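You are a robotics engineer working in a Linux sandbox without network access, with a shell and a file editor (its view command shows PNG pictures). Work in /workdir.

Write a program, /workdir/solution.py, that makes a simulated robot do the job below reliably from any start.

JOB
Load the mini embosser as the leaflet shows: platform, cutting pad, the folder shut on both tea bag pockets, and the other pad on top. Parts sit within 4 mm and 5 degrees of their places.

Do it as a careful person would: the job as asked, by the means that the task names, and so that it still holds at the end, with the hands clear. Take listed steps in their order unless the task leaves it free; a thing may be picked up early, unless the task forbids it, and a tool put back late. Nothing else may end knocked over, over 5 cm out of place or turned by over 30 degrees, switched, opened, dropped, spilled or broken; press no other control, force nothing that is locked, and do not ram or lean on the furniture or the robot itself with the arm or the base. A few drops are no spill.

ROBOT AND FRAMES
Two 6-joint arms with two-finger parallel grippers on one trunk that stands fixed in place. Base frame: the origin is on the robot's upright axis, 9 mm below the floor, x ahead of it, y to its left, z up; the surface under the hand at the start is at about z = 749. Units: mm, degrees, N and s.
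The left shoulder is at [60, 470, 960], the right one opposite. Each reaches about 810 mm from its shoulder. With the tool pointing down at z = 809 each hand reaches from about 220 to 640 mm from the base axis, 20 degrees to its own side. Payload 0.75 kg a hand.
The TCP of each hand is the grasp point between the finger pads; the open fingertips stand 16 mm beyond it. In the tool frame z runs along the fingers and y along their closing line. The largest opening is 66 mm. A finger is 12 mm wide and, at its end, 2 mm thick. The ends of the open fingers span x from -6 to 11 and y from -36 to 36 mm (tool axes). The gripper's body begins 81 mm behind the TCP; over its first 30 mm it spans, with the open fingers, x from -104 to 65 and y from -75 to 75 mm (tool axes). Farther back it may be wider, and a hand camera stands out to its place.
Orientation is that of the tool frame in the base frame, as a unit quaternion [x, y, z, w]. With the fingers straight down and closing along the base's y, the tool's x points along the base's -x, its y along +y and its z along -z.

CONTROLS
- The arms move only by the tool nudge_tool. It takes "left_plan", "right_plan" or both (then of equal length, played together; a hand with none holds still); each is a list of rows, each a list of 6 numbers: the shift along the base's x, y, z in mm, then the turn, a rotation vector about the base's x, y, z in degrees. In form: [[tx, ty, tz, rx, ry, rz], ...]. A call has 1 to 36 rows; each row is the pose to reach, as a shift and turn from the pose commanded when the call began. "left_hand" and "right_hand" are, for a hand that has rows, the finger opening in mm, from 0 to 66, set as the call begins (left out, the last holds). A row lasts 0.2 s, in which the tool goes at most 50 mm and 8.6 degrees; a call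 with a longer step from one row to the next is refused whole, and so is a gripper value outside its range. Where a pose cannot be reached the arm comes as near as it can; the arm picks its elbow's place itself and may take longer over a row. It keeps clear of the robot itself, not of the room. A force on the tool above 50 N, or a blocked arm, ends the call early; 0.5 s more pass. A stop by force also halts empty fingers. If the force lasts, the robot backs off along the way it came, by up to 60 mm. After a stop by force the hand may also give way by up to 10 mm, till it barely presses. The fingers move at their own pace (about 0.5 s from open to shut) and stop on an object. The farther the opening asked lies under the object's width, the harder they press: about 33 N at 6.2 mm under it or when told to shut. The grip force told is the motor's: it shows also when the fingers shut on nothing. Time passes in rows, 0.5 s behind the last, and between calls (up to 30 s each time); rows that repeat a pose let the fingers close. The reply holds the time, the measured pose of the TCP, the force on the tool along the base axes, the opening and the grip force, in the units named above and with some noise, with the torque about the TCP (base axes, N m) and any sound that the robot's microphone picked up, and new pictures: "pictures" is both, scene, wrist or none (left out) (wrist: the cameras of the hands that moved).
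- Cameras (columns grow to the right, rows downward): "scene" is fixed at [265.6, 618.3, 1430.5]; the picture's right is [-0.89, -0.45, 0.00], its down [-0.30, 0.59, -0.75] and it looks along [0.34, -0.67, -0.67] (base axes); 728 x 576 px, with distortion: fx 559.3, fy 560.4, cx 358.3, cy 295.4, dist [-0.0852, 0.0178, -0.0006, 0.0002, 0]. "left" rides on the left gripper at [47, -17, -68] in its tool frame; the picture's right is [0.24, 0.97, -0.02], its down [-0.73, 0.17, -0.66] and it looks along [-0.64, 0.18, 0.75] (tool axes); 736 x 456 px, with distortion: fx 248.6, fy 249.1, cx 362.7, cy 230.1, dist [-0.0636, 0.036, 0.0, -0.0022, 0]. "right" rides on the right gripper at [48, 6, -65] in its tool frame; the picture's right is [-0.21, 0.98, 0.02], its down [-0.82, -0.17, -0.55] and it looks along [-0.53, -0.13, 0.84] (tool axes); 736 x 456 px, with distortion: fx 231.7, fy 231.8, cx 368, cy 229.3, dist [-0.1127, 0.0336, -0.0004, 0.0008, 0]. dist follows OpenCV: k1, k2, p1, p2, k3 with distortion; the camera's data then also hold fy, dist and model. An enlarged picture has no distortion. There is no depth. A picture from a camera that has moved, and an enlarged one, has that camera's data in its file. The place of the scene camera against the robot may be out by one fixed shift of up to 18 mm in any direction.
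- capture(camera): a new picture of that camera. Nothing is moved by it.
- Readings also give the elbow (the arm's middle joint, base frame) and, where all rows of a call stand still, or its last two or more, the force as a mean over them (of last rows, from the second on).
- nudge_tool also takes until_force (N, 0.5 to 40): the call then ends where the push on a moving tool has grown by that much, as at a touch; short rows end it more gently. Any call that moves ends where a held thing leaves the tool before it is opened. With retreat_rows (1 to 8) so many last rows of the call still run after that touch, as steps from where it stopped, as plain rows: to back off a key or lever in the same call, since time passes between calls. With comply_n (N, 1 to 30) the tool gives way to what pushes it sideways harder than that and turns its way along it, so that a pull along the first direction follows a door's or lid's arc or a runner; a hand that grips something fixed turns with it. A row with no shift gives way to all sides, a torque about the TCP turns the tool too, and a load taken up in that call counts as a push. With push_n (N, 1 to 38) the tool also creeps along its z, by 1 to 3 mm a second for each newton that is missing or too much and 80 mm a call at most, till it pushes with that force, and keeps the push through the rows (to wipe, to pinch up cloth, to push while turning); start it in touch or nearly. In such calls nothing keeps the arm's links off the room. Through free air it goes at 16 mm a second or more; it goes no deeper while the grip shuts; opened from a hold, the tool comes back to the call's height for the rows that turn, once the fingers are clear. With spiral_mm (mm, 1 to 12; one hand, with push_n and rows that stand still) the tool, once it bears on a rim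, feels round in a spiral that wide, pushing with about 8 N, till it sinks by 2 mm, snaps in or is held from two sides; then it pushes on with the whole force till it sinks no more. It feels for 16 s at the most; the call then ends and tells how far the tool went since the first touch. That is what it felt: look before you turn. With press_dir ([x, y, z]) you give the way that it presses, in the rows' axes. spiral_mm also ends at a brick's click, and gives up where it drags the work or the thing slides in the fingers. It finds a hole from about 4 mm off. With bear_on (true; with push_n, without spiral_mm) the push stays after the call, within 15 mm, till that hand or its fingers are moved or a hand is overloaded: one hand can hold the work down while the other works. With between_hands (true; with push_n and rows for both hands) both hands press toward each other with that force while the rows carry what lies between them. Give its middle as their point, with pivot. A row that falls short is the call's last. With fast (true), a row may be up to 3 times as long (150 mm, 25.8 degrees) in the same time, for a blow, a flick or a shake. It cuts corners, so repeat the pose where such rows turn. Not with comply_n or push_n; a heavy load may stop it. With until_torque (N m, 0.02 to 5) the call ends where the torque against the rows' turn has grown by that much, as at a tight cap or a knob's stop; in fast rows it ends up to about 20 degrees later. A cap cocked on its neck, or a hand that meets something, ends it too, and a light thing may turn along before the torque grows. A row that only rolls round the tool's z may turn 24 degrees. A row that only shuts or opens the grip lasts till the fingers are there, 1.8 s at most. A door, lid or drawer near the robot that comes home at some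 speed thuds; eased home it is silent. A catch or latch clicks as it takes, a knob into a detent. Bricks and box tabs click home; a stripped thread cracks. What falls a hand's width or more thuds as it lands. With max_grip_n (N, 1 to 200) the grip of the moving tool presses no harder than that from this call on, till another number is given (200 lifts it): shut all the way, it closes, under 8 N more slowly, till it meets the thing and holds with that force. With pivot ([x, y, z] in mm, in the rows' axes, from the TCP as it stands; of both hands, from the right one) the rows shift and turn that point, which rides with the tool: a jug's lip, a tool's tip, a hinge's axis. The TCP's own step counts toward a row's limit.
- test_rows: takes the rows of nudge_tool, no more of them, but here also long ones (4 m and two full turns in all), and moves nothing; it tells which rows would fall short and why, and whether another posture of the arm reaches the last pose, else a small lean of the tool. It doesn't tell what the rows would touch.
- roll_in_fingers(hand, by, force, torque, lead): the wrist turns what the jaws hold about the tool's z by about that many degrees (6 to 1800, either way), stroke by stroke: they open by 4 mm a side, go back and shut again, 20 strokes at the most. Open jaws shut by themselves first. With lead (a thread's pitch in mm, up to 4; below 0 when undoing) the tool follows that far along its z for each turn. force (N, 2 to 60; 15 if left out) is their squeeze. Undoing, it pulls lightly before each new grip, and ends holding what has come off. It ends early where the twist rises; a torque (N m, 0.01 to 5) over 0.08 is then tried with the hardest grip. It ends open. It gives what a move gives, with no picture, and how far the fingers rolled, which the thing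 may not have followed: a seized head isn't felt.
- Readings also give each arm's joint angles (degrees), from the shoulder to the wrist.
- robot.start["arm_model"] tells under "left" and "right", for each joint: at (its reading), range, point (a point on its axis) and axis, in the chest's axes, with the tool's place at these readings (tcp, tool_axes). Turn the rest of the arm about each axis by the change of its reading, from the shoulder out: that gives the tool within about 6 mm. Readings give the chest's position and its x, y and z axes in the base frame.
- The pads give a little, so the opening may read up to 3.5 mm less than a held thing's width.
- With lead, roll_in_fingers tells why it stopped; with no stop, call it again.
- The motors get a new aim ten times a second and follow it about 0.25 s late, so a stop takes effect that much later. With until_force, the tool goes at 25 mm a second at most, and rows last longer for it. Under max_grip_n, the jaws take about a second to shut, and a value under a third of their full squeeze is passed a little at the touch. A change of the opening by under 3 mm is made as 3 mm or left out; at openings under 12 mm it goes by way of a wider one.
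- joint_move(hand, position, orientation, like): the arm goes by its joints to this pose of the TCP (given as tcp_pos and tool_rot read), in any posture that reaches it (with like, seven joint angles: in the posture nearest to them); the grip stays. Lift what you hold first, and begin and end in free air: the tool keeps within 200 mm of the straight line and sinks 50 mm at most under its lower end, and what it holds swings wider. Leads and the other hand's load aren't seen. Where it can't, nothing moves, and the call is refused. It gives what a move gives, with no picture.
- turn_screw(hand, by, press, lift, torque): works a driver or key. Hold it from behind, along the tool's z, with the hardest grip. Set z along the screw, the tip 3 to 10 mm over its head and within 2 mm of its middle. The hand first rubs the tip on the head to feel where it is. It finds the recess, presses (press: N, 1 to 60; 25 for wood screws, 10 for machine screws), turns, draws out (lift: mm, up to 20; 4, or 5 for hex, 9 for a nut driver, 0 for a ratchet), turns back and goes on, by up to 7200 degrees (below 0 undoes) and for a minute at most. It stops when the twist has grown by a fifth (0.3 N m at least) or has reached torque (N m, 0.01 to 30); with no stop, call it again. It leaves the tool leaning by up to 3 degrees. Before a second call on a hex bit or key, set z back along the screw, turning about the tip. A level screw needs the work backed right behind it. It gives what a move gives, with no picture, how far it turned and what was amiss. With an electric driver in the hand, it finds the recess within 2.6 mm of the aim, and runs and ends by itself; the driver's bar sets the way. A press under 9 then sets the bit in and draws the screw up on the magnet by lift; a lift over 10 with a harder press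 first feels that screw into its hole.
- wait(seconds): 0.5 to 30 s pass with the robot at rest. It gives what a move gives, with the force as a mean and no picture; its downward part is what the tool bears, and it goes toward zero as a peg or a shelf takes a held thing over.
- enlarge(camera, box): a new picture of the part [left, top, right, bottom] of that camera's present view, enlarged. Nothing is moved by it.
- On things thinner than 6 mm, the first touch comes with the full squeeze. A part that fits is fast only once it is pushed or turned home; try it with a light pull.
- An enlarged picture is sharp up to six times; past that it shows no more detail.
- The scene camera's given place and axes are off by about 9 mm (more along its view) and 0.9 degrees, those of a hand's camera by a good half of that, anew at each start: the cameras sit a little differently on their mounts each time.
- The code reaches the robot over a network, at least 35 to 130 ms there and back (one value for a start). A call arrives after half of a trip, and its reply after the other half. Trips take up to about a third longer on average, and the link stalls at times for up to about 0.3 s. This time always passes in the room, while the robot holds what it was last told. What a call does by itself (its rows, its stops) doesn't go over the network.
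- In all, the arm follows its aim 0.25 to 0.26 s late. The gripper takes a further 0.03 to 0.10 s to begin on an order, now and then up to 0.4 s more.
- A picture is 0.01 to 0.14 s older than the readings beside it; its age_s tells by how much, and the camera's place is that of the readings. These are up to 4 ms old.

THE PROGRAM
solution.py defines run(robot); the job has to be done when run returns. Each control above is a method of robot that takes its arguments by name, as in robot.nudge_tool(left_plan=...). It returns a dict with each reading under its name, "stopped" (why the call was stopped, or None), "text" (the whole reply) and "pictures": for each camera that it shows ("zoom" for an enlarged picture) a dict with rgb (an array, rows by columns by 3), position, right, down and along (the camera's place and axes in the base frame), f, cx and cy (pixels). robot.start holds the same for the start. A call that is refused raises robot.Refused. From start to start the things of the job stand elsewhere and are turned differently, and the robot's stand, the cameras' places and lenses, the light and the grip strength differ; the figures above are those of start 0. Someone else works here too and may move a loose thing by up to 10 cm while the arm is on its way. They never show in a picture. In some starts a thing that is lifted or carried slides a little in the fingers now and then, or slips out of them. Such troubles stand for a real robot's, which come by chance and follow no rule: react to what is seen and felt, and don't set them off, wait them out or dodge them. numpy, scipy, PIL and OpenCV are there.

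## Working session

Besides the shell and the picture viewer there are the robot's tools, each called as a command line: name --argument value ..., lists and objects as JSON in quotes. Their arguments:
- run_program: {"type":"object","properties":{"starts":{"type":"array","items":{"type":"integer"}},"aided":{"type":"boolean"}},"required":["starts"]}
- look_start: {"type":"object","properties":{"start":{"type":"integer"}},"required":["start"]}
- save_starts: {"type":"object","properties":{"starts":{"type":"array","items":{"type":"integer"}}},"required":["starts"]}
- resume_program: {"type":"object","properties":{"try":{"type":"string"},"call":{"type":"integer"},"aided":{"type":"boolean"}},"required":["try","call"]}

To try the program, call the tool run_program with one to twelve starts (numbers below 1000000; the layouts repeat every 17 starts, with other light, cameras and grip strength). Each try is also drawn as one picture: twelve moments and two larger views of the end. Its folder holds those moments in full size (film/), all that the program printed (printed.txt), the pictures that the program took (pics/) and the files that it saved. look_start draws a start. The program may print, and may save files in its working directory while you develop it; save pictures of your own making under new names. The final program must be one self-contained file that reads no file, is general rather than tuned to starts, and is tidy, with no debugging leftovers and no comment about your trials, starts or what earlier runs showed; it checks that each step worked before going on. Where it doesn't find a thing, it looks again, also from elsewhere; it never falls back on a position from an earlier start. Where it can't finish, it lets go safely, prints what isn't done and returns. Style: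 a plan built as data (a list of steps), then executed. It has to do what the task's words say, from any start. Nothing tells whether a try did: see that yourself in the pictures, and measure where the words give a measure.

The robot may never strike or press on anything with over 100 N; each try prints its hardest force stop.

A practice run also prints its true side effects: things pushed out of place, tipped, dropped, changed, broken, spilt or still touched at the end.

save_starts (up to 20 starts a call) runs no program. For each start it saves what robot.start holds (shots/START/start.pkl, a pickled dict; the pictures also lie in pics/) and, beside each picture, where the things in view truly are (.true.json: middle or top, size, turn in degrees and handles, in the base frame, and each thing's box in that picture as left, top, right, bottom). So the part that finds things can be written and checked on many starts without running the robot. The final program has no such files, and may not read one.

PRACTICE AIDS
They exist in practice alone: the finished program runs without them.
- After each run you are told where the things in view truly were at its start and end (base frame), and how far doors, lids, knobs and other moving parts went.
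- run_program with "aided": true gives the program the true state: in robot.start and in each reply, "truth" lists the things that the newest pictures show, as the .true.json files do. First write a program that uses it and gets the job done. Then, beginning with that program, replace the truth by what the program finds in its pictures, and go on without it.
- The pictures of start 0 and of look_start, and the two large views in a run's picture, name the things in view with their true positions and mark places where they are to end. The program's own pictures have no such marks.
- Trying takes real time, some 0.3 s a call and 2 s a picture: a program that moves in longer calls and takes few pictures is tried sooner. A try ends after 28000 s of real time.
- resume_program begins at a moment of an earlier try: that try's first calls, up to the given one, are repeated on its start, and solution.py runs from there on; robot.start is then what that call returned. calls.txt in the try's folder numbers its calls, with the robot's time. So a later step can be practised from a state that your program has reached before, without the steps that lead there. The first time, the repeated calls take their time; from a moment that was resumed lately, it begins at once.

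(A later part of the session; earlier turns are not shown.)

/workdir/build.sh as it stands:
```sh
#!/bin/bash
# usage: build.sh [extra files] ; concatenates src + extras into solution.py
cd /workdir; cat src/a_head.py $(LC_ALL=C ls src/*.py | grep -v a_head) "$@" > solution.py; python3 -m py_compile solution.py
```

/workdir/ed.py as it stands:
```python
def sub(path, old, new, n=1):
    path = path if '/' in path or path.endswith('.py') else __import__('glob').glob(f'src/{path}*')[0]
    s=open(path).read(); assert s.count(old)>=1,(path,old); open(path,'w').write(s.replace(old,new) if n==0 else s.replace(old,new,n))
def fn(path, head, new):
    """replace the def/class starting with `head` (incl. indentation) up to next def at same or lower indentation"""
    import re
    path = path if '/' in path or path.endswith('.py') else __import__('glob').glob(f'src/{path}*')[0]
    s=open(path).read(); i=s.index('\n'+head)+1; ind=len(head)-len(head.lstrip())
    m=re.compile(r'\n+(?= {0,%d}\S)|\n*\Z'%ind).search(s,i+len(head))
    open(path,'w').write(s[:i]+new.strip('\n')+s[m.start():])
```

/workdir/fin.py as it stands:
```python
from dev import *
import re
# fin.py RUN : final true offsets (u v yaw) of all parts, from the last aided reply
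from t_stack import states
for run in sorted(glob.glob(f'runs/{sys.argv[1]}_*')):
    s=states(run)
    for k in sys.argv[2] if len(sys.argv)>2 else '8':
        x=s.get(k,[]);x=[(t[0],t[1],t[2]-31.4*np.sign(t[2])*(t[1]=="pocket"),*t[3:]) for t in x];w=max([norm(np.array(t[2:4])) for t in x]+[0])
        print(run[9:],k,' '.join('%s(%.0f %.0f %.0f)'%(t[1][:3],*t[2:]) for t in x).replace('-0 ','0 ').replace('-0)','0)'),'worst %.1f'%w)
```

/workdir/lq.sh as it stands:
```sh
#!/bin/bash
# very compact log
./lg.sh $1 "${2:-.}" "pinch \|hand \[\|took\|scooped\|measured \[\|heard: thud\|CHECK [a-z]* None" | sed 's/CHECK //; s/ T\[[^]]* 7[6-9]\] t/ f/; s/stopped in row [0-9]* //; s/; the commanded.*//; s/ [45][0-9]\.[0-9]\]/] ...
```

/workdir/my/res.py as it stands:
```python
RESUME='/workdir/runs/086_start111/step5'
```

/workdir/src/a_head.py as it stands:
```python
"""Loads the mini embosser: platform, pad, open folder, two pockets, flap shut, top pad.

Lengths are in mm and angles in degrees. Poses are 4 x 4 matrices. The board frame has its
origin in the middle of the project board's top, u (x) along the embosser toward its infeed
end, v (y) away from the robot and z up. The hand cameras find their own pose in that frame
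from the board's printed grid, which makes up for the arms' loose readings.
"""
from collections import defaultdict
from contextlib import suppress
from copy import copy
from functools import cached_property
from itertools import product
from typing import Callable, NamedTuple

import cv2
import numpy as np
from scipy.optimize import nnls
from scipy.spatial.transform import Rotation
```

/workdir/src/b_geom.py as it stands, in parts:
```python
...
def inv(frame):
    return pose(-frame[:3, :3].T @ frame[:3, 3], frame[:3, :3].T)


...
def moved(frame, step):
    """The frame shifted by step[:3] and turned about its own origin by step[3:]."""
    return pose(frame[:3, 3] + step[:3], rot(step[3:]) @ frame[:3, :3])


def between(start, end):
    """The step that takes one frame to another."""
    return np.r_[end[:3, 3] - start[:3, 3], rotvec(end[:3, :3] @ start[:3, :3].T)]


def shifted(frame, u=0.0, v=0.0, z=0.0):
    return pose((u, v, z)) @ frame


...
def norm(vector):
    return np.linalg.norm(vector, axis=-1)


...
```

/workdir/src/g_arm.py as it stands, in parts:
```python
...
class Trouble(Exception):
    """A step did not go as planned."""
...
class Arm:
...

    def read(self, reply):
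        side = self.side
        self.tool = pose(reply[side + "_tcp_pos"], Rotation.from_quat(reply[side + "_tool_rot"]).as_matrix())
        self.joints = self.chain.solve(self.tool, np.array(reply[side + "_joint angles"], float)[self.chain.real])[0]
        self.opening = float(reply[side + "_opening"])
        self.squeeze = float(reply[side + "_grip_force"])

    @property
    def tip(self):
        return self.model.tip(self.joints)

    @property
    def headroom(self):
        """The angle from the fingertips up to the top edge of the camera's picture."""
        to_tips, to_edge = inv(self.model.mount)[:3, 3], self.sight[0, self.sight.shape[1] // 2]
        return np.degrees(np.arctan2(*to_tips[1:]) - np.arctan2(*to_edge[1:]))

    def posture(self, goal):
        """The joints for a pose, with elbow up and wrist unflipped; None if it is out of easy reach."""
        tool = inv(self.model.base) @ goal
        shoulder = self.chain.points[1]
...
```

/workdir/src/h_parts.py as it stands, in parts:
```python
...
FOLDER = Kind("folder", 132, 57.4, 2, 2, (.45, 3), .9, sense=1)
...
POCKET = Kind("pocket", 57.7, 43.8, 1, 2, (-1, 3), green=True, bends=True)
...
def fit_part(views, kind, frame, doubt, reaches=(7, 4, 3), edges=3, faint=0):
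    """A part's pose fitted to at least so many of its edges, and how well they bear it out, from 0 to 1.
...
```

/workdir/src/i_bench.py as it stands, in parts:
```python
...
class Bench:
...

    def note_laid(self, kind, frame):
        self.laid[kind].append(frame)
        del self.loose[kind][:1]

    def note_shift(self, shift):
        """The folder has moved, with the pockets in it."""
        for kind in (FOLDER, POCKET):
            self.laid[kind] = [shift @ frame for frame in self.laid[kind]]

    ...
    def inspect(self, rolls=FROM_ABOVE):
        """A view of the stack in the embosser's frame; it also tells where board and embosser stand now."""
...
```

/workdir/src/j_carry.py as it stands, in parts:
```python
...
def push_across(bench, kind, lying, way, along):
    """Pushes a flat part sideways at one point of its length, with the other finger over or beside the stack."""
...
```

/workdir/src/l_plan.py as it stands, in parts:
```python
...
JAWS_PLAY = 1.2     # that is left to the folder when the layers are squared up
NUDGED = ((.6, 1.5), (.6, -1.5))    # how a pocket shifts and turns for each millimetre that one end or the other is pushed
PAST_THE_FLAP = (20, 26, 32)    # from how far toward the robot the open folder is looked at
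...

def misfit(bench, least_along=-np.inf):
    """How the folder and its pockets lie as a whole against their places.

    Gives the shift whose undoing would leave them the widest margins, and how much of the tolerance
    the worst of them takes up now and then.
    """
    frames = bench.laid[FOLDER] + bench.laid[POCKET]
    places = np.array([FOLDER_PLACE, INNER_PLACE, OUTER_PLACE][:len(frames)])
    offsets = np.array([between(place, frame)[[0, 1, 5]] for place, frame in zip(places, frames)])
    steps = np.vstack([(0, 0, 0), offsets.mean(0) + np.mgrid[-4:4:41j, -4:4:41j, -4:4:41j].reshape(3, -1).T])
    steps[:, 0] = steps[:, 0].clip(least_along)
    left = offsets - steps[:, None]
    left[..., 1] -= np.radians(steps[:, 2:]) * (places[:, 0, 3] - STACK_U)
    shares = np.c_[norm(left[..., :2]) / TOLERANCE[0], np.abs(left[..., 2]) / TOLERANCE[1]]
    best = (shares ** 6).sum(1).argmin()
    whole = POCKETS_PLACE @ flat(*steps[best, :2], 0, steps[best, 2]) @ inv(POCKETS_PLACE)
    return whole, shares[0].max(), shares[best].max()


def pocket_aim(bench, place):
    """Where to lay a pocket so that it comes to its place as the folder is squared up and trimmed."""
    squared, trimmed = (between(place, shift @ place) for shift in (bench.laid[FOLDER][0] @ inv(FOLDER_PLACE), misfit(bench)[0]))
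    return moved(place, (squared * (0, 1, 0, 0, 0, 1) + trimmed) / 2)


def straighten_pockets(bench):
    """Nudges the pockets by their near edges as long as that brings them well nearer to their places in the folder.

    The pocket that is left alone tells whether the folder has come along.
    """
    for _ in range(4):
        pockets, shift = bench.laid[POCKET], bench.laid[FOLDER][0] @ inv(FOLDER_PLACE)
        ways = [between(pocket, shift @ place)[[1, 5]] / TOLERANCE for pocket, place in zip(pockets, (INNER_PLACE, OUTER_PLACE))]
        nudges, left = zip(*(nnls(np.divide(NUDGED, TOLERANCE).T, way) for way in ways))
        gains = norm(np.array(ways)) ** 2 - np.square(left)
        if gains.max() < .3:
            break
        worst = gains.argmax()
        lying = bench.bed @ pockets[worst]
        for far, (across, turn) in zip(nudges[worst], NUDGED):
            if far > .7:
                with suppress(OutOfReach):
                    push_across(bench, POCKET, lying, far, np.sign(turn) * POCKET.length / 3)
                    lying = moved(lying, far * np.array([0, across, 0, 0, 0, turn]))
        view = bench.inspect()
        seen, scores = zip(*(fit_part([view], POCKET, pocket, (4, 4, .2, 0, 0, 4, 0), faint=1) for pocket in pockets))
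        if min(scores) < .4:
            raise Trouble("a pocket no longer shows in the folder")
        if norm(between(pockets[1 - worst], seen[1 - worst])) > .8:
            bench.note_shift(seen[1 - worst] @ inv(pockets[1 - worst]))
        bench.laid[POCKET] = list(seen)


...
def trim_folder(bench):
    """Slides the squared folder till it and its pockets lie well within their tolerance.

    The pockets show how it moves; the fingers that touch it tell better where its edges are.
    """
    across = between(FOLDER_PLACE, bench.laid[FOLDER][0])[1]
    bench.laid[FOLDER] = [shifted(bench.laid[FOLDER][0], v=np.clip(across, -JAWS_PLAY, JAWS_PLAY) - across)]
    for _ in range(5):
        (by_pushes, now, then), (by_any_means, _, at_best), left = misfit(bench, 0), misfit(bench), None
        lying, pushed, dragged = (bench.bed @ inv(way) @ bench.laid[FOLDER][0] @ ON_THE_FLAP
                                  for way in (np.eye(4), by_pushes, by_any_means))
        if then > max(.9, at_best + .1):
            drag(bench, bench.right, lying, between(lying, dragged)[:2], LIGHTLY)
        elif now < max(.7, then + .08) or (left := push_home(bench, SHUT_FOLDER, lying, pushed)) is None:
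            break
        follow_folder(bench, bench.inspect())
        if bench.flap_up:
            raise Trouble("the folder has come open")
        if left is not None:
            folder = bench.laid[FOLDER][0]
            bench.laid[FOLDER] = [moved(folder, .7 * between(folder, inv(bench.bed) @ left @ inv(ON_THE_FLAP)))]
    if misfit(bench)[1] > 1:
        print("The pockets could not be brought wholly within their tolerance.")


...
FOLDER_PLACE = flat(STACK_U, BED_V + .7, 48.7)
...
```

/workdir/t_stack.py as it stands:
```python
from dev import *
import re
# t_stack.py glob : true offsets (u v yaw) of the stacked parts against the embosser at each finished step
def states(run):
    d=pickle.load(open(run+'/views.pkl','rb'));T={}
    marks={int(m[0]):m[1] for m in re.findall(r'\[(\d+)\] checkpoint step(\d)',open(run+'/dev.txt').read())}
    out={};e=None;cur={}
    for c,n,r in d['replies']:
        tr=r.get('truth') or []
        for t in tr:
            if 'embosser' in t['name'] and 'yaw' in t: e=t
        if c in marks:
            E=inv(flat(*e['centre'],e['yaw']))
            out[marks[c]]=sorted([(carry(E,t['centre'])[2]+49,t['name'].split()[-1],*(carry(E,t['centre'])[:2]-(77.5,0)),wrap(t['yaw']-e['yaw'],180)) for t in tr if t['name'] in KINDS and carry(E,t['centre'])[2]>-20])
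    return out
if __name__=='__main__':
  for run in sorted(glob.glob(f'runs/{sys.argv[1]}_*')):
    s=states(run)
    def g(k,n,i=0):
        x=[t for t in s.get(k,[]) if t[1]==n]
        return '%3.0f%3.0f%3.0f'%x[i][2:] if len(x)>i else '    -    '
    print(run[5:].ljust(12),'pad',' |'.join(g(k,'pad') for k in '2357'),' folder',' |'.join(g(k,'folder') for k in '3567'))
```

resume_program --try "086_start112" --call 203 --aided true

```text
start 112: the program ran to its end; ended at 631 s after 88 calls; force stops 0; side effects: none; picture: runs/089_start112/film.png
truly, at the start (base frame, mm): mini platform middle [619.0, -229.0, 758.0], turned 84.0 degrees; mini cutting pad middle [526.0, -232.0, 763.0], turned -86.0 degrees; mini embossing folder middle [374.0, 211.0, 765.0], turned 86.0 degrees; small tea bag pocket middle [389.0, 53.0, 762.0], turned -80.0 degrees; small tea bag pocket middle [398.0, -62.0, 762.0], turned -88.0 degrees; mini cutting pad middle [423.0, -241.0, 763.0], turned -84.0 degrees; grey project board middle [505.0, -13.0, 751.0], turned -85.0 degrees; mini folder flap middle [317.0, 215.0, 765.0], turned to 180.0 degrees (shut 0.0, open 180.0); mini crank middle [551.0, 83.0, 818.0], turned to -0.0 degrees (shut 0.0, open 360.0); mini embosser middle [574.0, 55.0, 800.0], turned -85.0 degrees; mini roller middle [572.0, 78.0, 771.0], turned to -0.0 degrees (shut 0.0, open 360.0)
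truly, at the end (base frame, mm): mini platform middle [581.0, -21.0, 788.0], turned -86.0 degrees; mini cutting pad middle [581.0, -23.0, 796.0], turned -85.0 degrees; mini embossing folder middle [592.0, -22.0, 799.0], turned -79.0 degrees; small tea bag pocket middle [596.0, -51.0, 801.0], turned -85.0 degrees; small tea bag pocket middle [592.0, 11.0, 801.0], turned -79.0 degrees; mini cutting pad middle [423.0, -241.0, 763.0], turned -84.0 degrees; mini folder flap middle [616.0, -17.0, 829.0], turned to 79.1 degrees (shut 0.0, open 180.0); mini embosser middle [574.0, 56.0, 800.0], turned -85.0 degrees; mini crank middle [551.0, 83.0, 818.0], turned to -0.3 degrees (shut 0.0, open 360.0); grey project board middle [505.0, -13.0, 751.0], turned -85.0 degrees; mini roller middle [572.0, 78.0, 771.0], turned to -0.3 degrees (shut 0.0, open 360.0); leaflet middle [787.0, 131.0, 872.0], turned -89.0 degrees
truly, parts that move: mini folder flap turns from 0 (shut) to 180 (open) degrees: 180 at the start, 79.1 to 180 on the way, 79.1 at the end; mini crank turns from 0 (shut) to 360 (open) degrees: -0 at the start, -0.3 to -0 on the way, -0.3 at the end; mini roller turns from 0 (shut) to 360 (open) degrees: -0 at the start, -0.3 to -0 on the way, -0.3 at the end
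```

```bash
cd /workdir && grep -v pushed runs/089*/dev.txt | cut -c1-160; echo "RESUME='/workdir/runs/086_start103/step5'" > my/res.py; ./build.sh devlog.py devrun.py my/g2.py my/res.py
```

```text
[1] start pad(1.6 -0.2 0) fol(2.8 2.7 5) poc(-30.2 3.6 2) poc(32.8 1.1 -2)
[17] TRIAL (1, 19, 1.6) [-0.1  0.2 -0. ] [-0.3  0.8 -0.1] pad(1.6 -0.2 0) fol(2.8 2.7 5) poc(-30.2 3.6 2) poc(32.9 2.1 -2)
[29] TRIAL (0, -19, 1.6) [-0.3  0.5 -1.7] [-0.3 -0.7 -0.4] pad(1.6 -0.2 0) fol(1.8 2.8 4) poc(-31.1 4.7 0) poc(31.9 2.2 -2)
[43] TRIAL (1, 19, 1) [-0.5  0.7  0.8] [-0.4  1.7  0.9] pad(1.6 -0.2 0) fol(1.9 3.8 5) poc(-31.1 4.7 1) poc(32.0 3.2 -1)
[52] TRIAL (0, -19, 1) [ 0.3  0.3 -0. ] [ 0.1  0.2 -0. ] pad(1.6 -0.2 0) fol(1.9 3.8 5) poc(-31.1 4.7 1) poc(32.0 3.2 -1)
[59] TRIAL (1, -19, 0.4) [-0.   4.1  0.9] [0.1 5.  0.5] pad(1.6 -0.2 0) fol(2.3 7.8 6) poc(-31.7 9.8 2) poc(31.4 8.3 -1)
[66] TRIAL (0, 19, 0.4) [-0.5  1.2 -0.3] [-0.5  0.7 -0.4] pad(1.6 -0.2 0) fol(1.4 8.9 5) poc(-31.6 10.8 2) poc(31.5 9.3 -1)
[78] TRIAL (0, -19, -0.2) [1.  1.  2.9] [ 0.1  0.4 -0.5] pad(1.6 -0.2 0) fol(1.4 8.9 5) poc(-31.3 13.8 4) poc(31.5 9.3 -2)
[88] TRIAL (1, 19, -0.2) [-0.1  0.6  1.2] [0.  2.6 1.8] pad(1.6 -0.2 0) fol(1.5 10.9 6) poc(-31.3 13.8 6) poc(30.8 12.3 0)
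[88] cpu 6.994821028
```

resume_program --try "086_start103" --call 143 --aided true

```text
start 103: the program ran to its end; ended at 504 s after 76 calls; force stops 0; side effects: none; picture: runs/090_start103/film.png
truly, at the start (base frame, mm): mini platform middle [488.0, -397.0, 752.0], turned -93.0 degrees; mini cutting pad middle [387.0, -361.0, 757.0], turned -94.0 degrees; mini embossing folder middle [292.0, 102.0, 758.0], turned -89.0 degrees; small tea bag pocket middle [291.0, -60.0, 756.0], turned -88.0 degrees; small tea bag pocket middle [284.0, -175.0, 756.0], turned -96.0 degrees; mini cutting pad middle [284.0, -355.0, 757.0], turned -92.0 degrees; mini crank middle [455.0, -53.0, 811.0], turned to -0.0 degrees (shut 0.0, open 360.0); mini folder flap middle [349.0, 103.0, 758.0], turned to 180.0 degrees (shut 0.0, open 180.0); mini embosser middle [475.0, -83.0, 794.0], turned -93.0 degrees; mini roller middle [476.0, -61.0, 764.0], turned to -0.0 degrees (shut 0.0, open 360.0); grey project board middle [396.0, -141.0, 745.0], turned -93.0 degrees; leaflet middle [700.0, -87.0, 866.0], turned -103.0 degrees
truly, at the end (base frame, mm): mini platform middle [469.0, -161.0, 782.0], turned -93.0 degrees; mini cutting pad middle [473.0, -161.0, 790.0], turned -92.0 degrees; mini embossing folder middle [476.0, -162.0, 793.0], turned -96.0 degrees; small tea bag pocket middle [480.0, -133.0, 794.0], turned -99.0 degrees; small tea bag pocket middle [470.0, -194.0, 794.0], turned -94.0 degrees; mini folder flap middle [508.0, -165.0, 823.0], turned to 94.3 degrees (shut 0.0, open 180.0); mini embosser middle [475.0, -83.0, 794.0], turned -93.0 degrees; mini crank middle [455.0, -53.0, 811.0], turned to -0.2 degrees (shut 0.0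, open 360.0); grey project board middle [396.0, -141.0, 745.0], turned -93.0 degrees; mini roller middle [476.0, -61.0, 764.0], turned to -0.2 degrees (shut 0.0, open 360.0); leaflet middle [700.0, -87.0, 866.0], turned -103.0 degrees
truly, parts that move: mini crank turns from 0 (shut) to 360 (open) degrees: -0 at the start, -0.2 to -0 on the way, -0.2 at the end; mini folder flap turns from 0 (shut) to 180 (open) degrees: 180 at the start, 93.5 to 180 on the way, 94.3 at the end; mini roller turns from 0 (shut) to 360 (open) degrees: -0 at the start, -0.2 to -0 on the way, -0.2 at the end
```

```bash
cd /workdir && grep -v pushed runs/090*/dev.txt | cut -c1-160; echo "RESUME='/workdir/runs/086_start111/step5'" > my/res.py; ./build.sh devlog.py devrun.py my/g2.py my/res.py
```

```text
[1] start pad(1.2 -1.1 1) fol(0.2 -1.1 0) poc(-28.9 -1.6 -1) poc(32.3 -2.4 3)
[15] TRIAL (1, 19, 1.6) [ 0.7 -0.5 -0.8] [ 1.2 -2.4 -1.1] pad(1.2 -2.1 1) fol(1.2 -2.1 -1) poc(-28.9 -1.6 -2) poc(33.4 -4.4 2)
[24] TRIAL (0, -19, 1.6) [ 0.5 -0.7  0.1] [ 0.1 -0.  -0.1] pad(1.2 -2.1 1) fol(1.2 -2.1 -1) poc(-27.8 -2.6 -2) poc(33.4 -4.4 2)
[31] TRIAL (1, 19, 1) [ 0.3  0.1 -0. ] [ 0.4 -1.1 -0. ] pad(1.2 -2.1 1) fol(1.2 -2.1 -1) poc(-27.8 -2.6 -2) poc(33.4 -5.4 2)
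[38] TRIAL (0, -19, 1) [-1.  -4.   2.1] [-0.9 -1.1  2. ] pad(0.3 -4.1 3) fol(0.4 -5.1 1) poc(-28.6 -6.6 1) poc(32.5 -6.4 4)
[48] TRIAL (1, -19, 0.4) [-0.6  2.5  0.2] [-0.5  2.8  0.2] pad(0.2 -2.1 3) fol(-0.8 -2.2 1) poc(-29.8 -3.7 1) poc(32.3 -3.4 4)
[57] TRIAL (0, 19, 0.4) [ 0.4  3.6 -0.2] [ 0.4  3.2 -0.4] pad(1.0 0.9 3) fol(0.0 0.9 1) poc(-28.9 -0.6 1) poc(33.2 -0.4 3)
[66] TRIAL (0, -19, -0.2) [ 0.6  2.5 -1.5] [ 0.6  0.2 -2.2] pad(1.0 1.9 2) fol(0.9 2.9 -1) poc(-28.1 2.4 -1) poc(34.2 -0.3 1)
[76] TRIAL (1, 19, -0.2) [ 1.5  5.8 -4.7] [ 0.8  1.7 -2.4] pad(0.9 2.9 1) fol(1.8 6.0 -3) poc(-27.4 8.5 -6) poc(34.1 1.7 -1)
[76] cpu 7.445181699000001
```

resume_program --try "086_start111" --call 160 --aided true

```text
start 111: the program ran to its end; ended at 526 s after 74 calls; force stops 0; side effects: none; picture: runs/091_start111/film.png
truly, at the start (base frame, mm): mini platform middle [518.0, -455.0, 760.0], turned -59.0 degrees; mini cutting pad middle [405.0, -338.0, 765.0], turned -97.0 degrees; mini embossing folder middle [333.0, 125.0, 767.0], turned -99.0 degrees; small tea bag pocket middle [323.0, -33.0, 764.0], turned -91.0 degrees; small tea bag pocket middle [312.0, -147.0, 764.0], turned -99.0 degrees; mini cutting pad middle [303.0, -327.0, 765.0], turned -95.0 degrees; mini crank middle [488.0, -33.0, 820.0], turned to -0.0 degrees (shut 0.0, open 360.0); mini folder flap middle [389.0, 116.0, 767.0], turned to 180.0 degrees (shut 0.0, open 180.0); mini embosser middle [506.0, -64.0, 803.0], turned -96.0 degrees; mini roller middle [508.0, -42.0, 773.0], turned to -0.0 degrees (shut 0.0, open 360.0); grey project board middle [425.0, -119.0, 754.0], turned -96.0 degrees; leaflet middle [732.0, -68.0, 874.0], turned -88.0 degrees
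truly, at the end (base frame, mm): mini platform middle [498.0, -142.0, 790.0], turned -96.0 degrees; mini cutting pad middle [499.0, -138.0, 799.0], turned -95.0 degrees; mini embossing folder middle [497.0, -140.0, 801.0], turned -95.0 degrees; small tea bag pocket middle [506.0, -113.0, 803.0], turned -95.0 degrees; small tea bag pocket middle [497.0, -172.0, 803.0], turned -92.0 degrees; mini cutting pad middle [303.0, -327.0, 765.0], turned -95.0 degrees; mini folder flap middle [527.0, -142.0, 831.0], turned to 90.2 degrees (shut 0.0, open 180.0); mini embosser middle [506.0, -64.0, 803.0], turned -96.0 degrees; mini crank middle [488.0, -33.0, 820.0], turned to -0.3 degrees (shut 0.0, open 360.0); grey project board middle [425.0, -119.0, 754.0], turned -96.0 degrees; mini roller middle [508.0, -42.0, 773.0], turned to -0.3 degrees (shut 0.0, open 360.0); leaflet middle [732.0, -68.0, 874.0], turned -88.0 degrees
truly, parts that move: mini crank turns from 0 (shut) to 360 (open) degrees: -0 at the start, -0.3 to -0 on the way, -0.3 at the end; mini folder flap turns from 0 (shut) to 180 (open) degrees: 180 at the start, 89.1 to 180 on the way, 90.2 at the end; mini roller turns from 0 (shut) to 360 (open) degrees: -0 at the start, -0.3 to -0 on the way, -0.3 at the end
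```

```bash
cd /workdir && grep -v pushed runs/091*/dev.txt | cut -c1-160
```

```text
[1] start pad(-2.8 0.7 0) fol(-0.6 -1.1 0) poc(-30.9 -0.3 -4) poc(31.5 -0.7 -1)
[10] TRIAL (1, 19, 1.6) [ 0.  -0.3  0.1] [-0.  -0.2 -0. ] pad(-2.8 0.7 0) fol(-0.6 -1.1 0) poc(-30.9 -0.3 -4) poc(31.5 -0.7 -1)
[17] TRIAL (0, -19, 1.6) [-0.  -0.3 -0. ] [ 0.1 -0.2  0.1] pad(-2.8 0.7 0) fol(-0.6 -1.1 0) poc(-30.9 -0.3 -4) poc(31.5 -0.7 -1)
[24] TRIAL (1, 19, 1) [-0.5  0.4 -0.1] [-0.2  0.1 -0.1] pad(-2.8 0.7 0) fol(-0.6 -1.1 0) poc(-30.9 -0.3 -4) poc(31.5 -0.7 -1)
[33] TRIAL (0, -19, 1) [ 0.2 -0.4 -0.2] [ 0.1 -0.1  0. ] pad(-2.8 0.7 0) fol(-0.6 -1.1 0) poc(-30.9 -0.3 -5) poc(31.5 -0.7 -1)
[41] TRIAL (1, -19, 0.4) [-0.7  1.3 -0.2] [-1.   1.7 -1.9] pad(-2.9 1.7 0) fol(-1.7 -0.2 0) poc(-32.1 1.6 -5) poc(30.3 1.2 -3)
[49] TRIAL (0, 19, 0.4) [0.3 1.5 1. ] [ 0.3  0.4 -0.2] pad(-2.9 1.7 0) fol(-1.9 0.8 0) poc(-32.2 2.6 -4) poc(30.3 1.2 -3)
[62] TRIAL (0, -19, -0.2) [1.4 2.7 5.4] [-0.5 -0.4  2.1] pad(-3.8 0.6 1) fol(-1.6 -1.2 1) poc(-29.4 4.9 1) poc(30.3 1.2 -1)
[74] TRIAL (1, 19, -0.2) [ 0.2 -0.1 -0. ] [-0.1  1.5  4.4] pad(-3.8 0.6 1) fol(-1.6 -1.2 1) poc(-29.4 4.9 1) poc(30.2 2.1 4)
[74] cpu 6.663084839000001
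```

```bash
cd /workdir; python3 - <<'E'
from ed import *
fn('l_plan','def straighten_pockets(','''def straighten_pockets(bench):
    """Nudges a pocket by its near edge if no shift of the shut folder would bring both to their places.

    The pocket that is left alone tells whether the slippery folder has come along.
    """
    def left_after(index, end, far):
        frames = bench.contents
        frames[1 + index] = moved(frames[1 + index], far * np.multiply(NUDGED, (1, 1, 1, 1, 1, end)))
        return misfit(frames)[2]

    deeper = .2
    for _ in range(5):
        folder, *pockets = bench.contents
        left, index, end, far = min((left_after(*nudge), *nudge) for nudge in product((0, 1), (-1, 0, 1), (1.5, 2.5)))
        if misfit(bench.contents)[2] < max(.88, left + .05) or abs(between(FOLDER_PLACE, folder)[1]) > 4.5:
            break
        with suppress(OutOfReach):
            push_across(bench, POCKET, shifted(bench.bed @ pockets[index], z=-deeper), far, end * POCKET.length / 3)
        view = bench.inspect()
        seen, scores = zip(*(fit_part([view], POCKET, pocket, (4, 4, .2, 0, 0, 4, 0), faint=1) for pocket in pockets))
        if min(scores) < .4:
            raise Trouble("a pocket no longer shows in the folder")
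        deeper += .5 * (norm(between(pockets[index], seen[index])) < .8)
        if norm(between(pockets[1 - index], seen[1 - index])) > .8:
            bench.note_shift(seen[1 - index] @ inv(pockets[1 - index]))
        bench.laid[POCKET] = list(seen)''')
sub('l_plan','''NUDGED = ((.6, 1.5), (.6, -1.5))    # how a pocket shifts and turns for each millimetre that one end or the other is pushed''','''NUDGED = (0, .6, 0, 0, 0, 1.5)      # how a pocket shifts and turns for each millimetre that its outer end is pushed''')
sub('l_plan','def misfit(bench, least_along','def misfit(frames, least_along')
sub('l_plan','''    frames = bench.laid[FOLDER] + bench.laid[POCKET]
''','')
sub('l_plan','misfit(bench)','misfit(bench.contents)',0)
sub('l_plan','misfit(bench, 0)','misfit(bench.contents, 0)',0)
sub('i_bench','''    def note_laid(''','''    @property
    def contents(self):
        """The poses of the folder's base and of the pockets on it."""
        return self.laid[FOLDER] + self.laid[POCKET]

    def note_laid(''')
sub('l_plan','''    squared, trimmed = (between(place, shift @ place) for shift in (bench.laid[FOLDER][0] @ inv(FOLDER_PLACE), misfit(bench.contents)[0]))
''','''    shifts = bench.laid[FOLDER][0] @ inv(FOLDER_PLACE), misfit(bench.contents)[0]
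    squared, trimmed = (between(place, shift @ place) for shift in shifts)
''')
E
echo "RESUME='/workdir/runs/086_start112/step5'" > my/res.py; ./build.sh devlog.py devrun.py my/res.py
```

```text
(no output)
```

resume_program --try "086_start112" --call 203 --aided true

```text
start 112: the program ran to its end; ended at 662 s after 86 calls; force stops 0; side effects: none; picture: runs/092_start112/film.png
truly, at the start (base frame, mm): mini platform middle [619.0, -229.0, 758.0], turned 84.0 degrees; mini cutting pad middle [526.0, -232.0, 763.0], turned -86.0 degrees; mini embossing folder middle [374.0, 211.0, 765.0], turned 86.0 degrees; small tea bag pocket middle [389.0, 53.0, 762.0], turned -80.0 degrees; small tea bag pocket middle [398.0, -62.0, 762.0], turned -88.0 degrees; mini cutting pad middle [423.0, -241.0, 763.0], turned -84.0 degrees; grey project board middle [505.0, -13.0, 751.0], turned -85.0 degrees; mini folder flap middle [317.0, 215.0, 765.0], turned to 180.0 degrees (shut 0.0, open 180.0); mini crank middle [551.0, 83.0, 818.0], turned to -0.0 degrees (shut 0.0, open 360.0); mini embosser middle [574.0, 55.0, 800.0], turned -85.0 degrees; mini roller middle [572.0, 78.0, 771.0], turned to -0.0 degrees (shut 0.0, open 360.0)
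truly, at the end (base frame, mm): mini platform middle [581.0, -21.0, 788.0], turned -85.0 degrees; mini cutting pad middle [581.0, -23.0, 796.0], turned -85.0 degrees; mini embossing folder middle [582.0, -22.0, 799.0], turned -82.0 degrees; small tea bag pocket middle [583.0, -51.0, 801.0], turned -90.0 degrees; small tea bag pocket middle [579.0, 11.0, 801.0], turned -84.0 degrees; mini cutting pad middle [580.0, -22.0, 805.0], turned -85.0 degrees; mini folder flap middle [582.0, -22.0, 803.0], turned to -0.0 degrees (shut 0.0, open 180.0); mini embosser middle [574.0, 56.0, 800.0], turned -85.0 degrees; mini crank middle [551.0, 83.0, 818.0], turned to -0.3 degrees (shut 0.0, open 360.0); grey project board middle [505.0, -13.0, 751.0], turned -85.0 degrees; mini roller middle [572.0, 78.0, 771.0], turned to -0.3 degrees (shut 0.0, open 360.0); leaflet middle [787.0, 131.0, 872.0], turned -89.0 degrees
truly, parts that move: mini folder flap turns from 0 (shut) to 180 (open) degrees: 180 at the start, -0 to 180 on the way, -0 at the end; mini crank turns from 0 (shut) to 360 (open) degrees: -0 at the start, -0.3 to -0 on the way, -0.3 at the end; mini roller turns from 0 (shut) to 360 (open) degrees: -0 at the start, -0.3 to -0 on the way, -0.3 at the end
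```

```bash
cd /workdir && ./lq.sh 092; python3 fin.py 092 8; ./build.sh devlog.py devrun.py
```

```text
== 092_start112|[0] straightened [1.7 2.3 4.4] [0.3 4.1 2.4] [0.7 2.4 -1.6]|[13] shut folder [14.9 79.8] 2.8 T[16 82] 2 |[26] slid|[30] shut folder [14.5 73.2] 3 T[16 75] 2 |[42] shut folder [14.5 73] 2.9 T[16 75] 2 |[42] misfit [0 -1.2 -1.9] 1.31 0.95|[48] pushed 44 2.2|[50] misfit [0 0.7 -0] 0.92 0.92|[86] pad [15.5 74.5] 0 T[16 74] 0 T[16 76] 3 |
start112 8 pla(0 0 0) pad(2 0 0) fol(1 1 3) poc(-1 1 1) poc(-2 0 -5) pad(1 -1 0) worst 1.8
```

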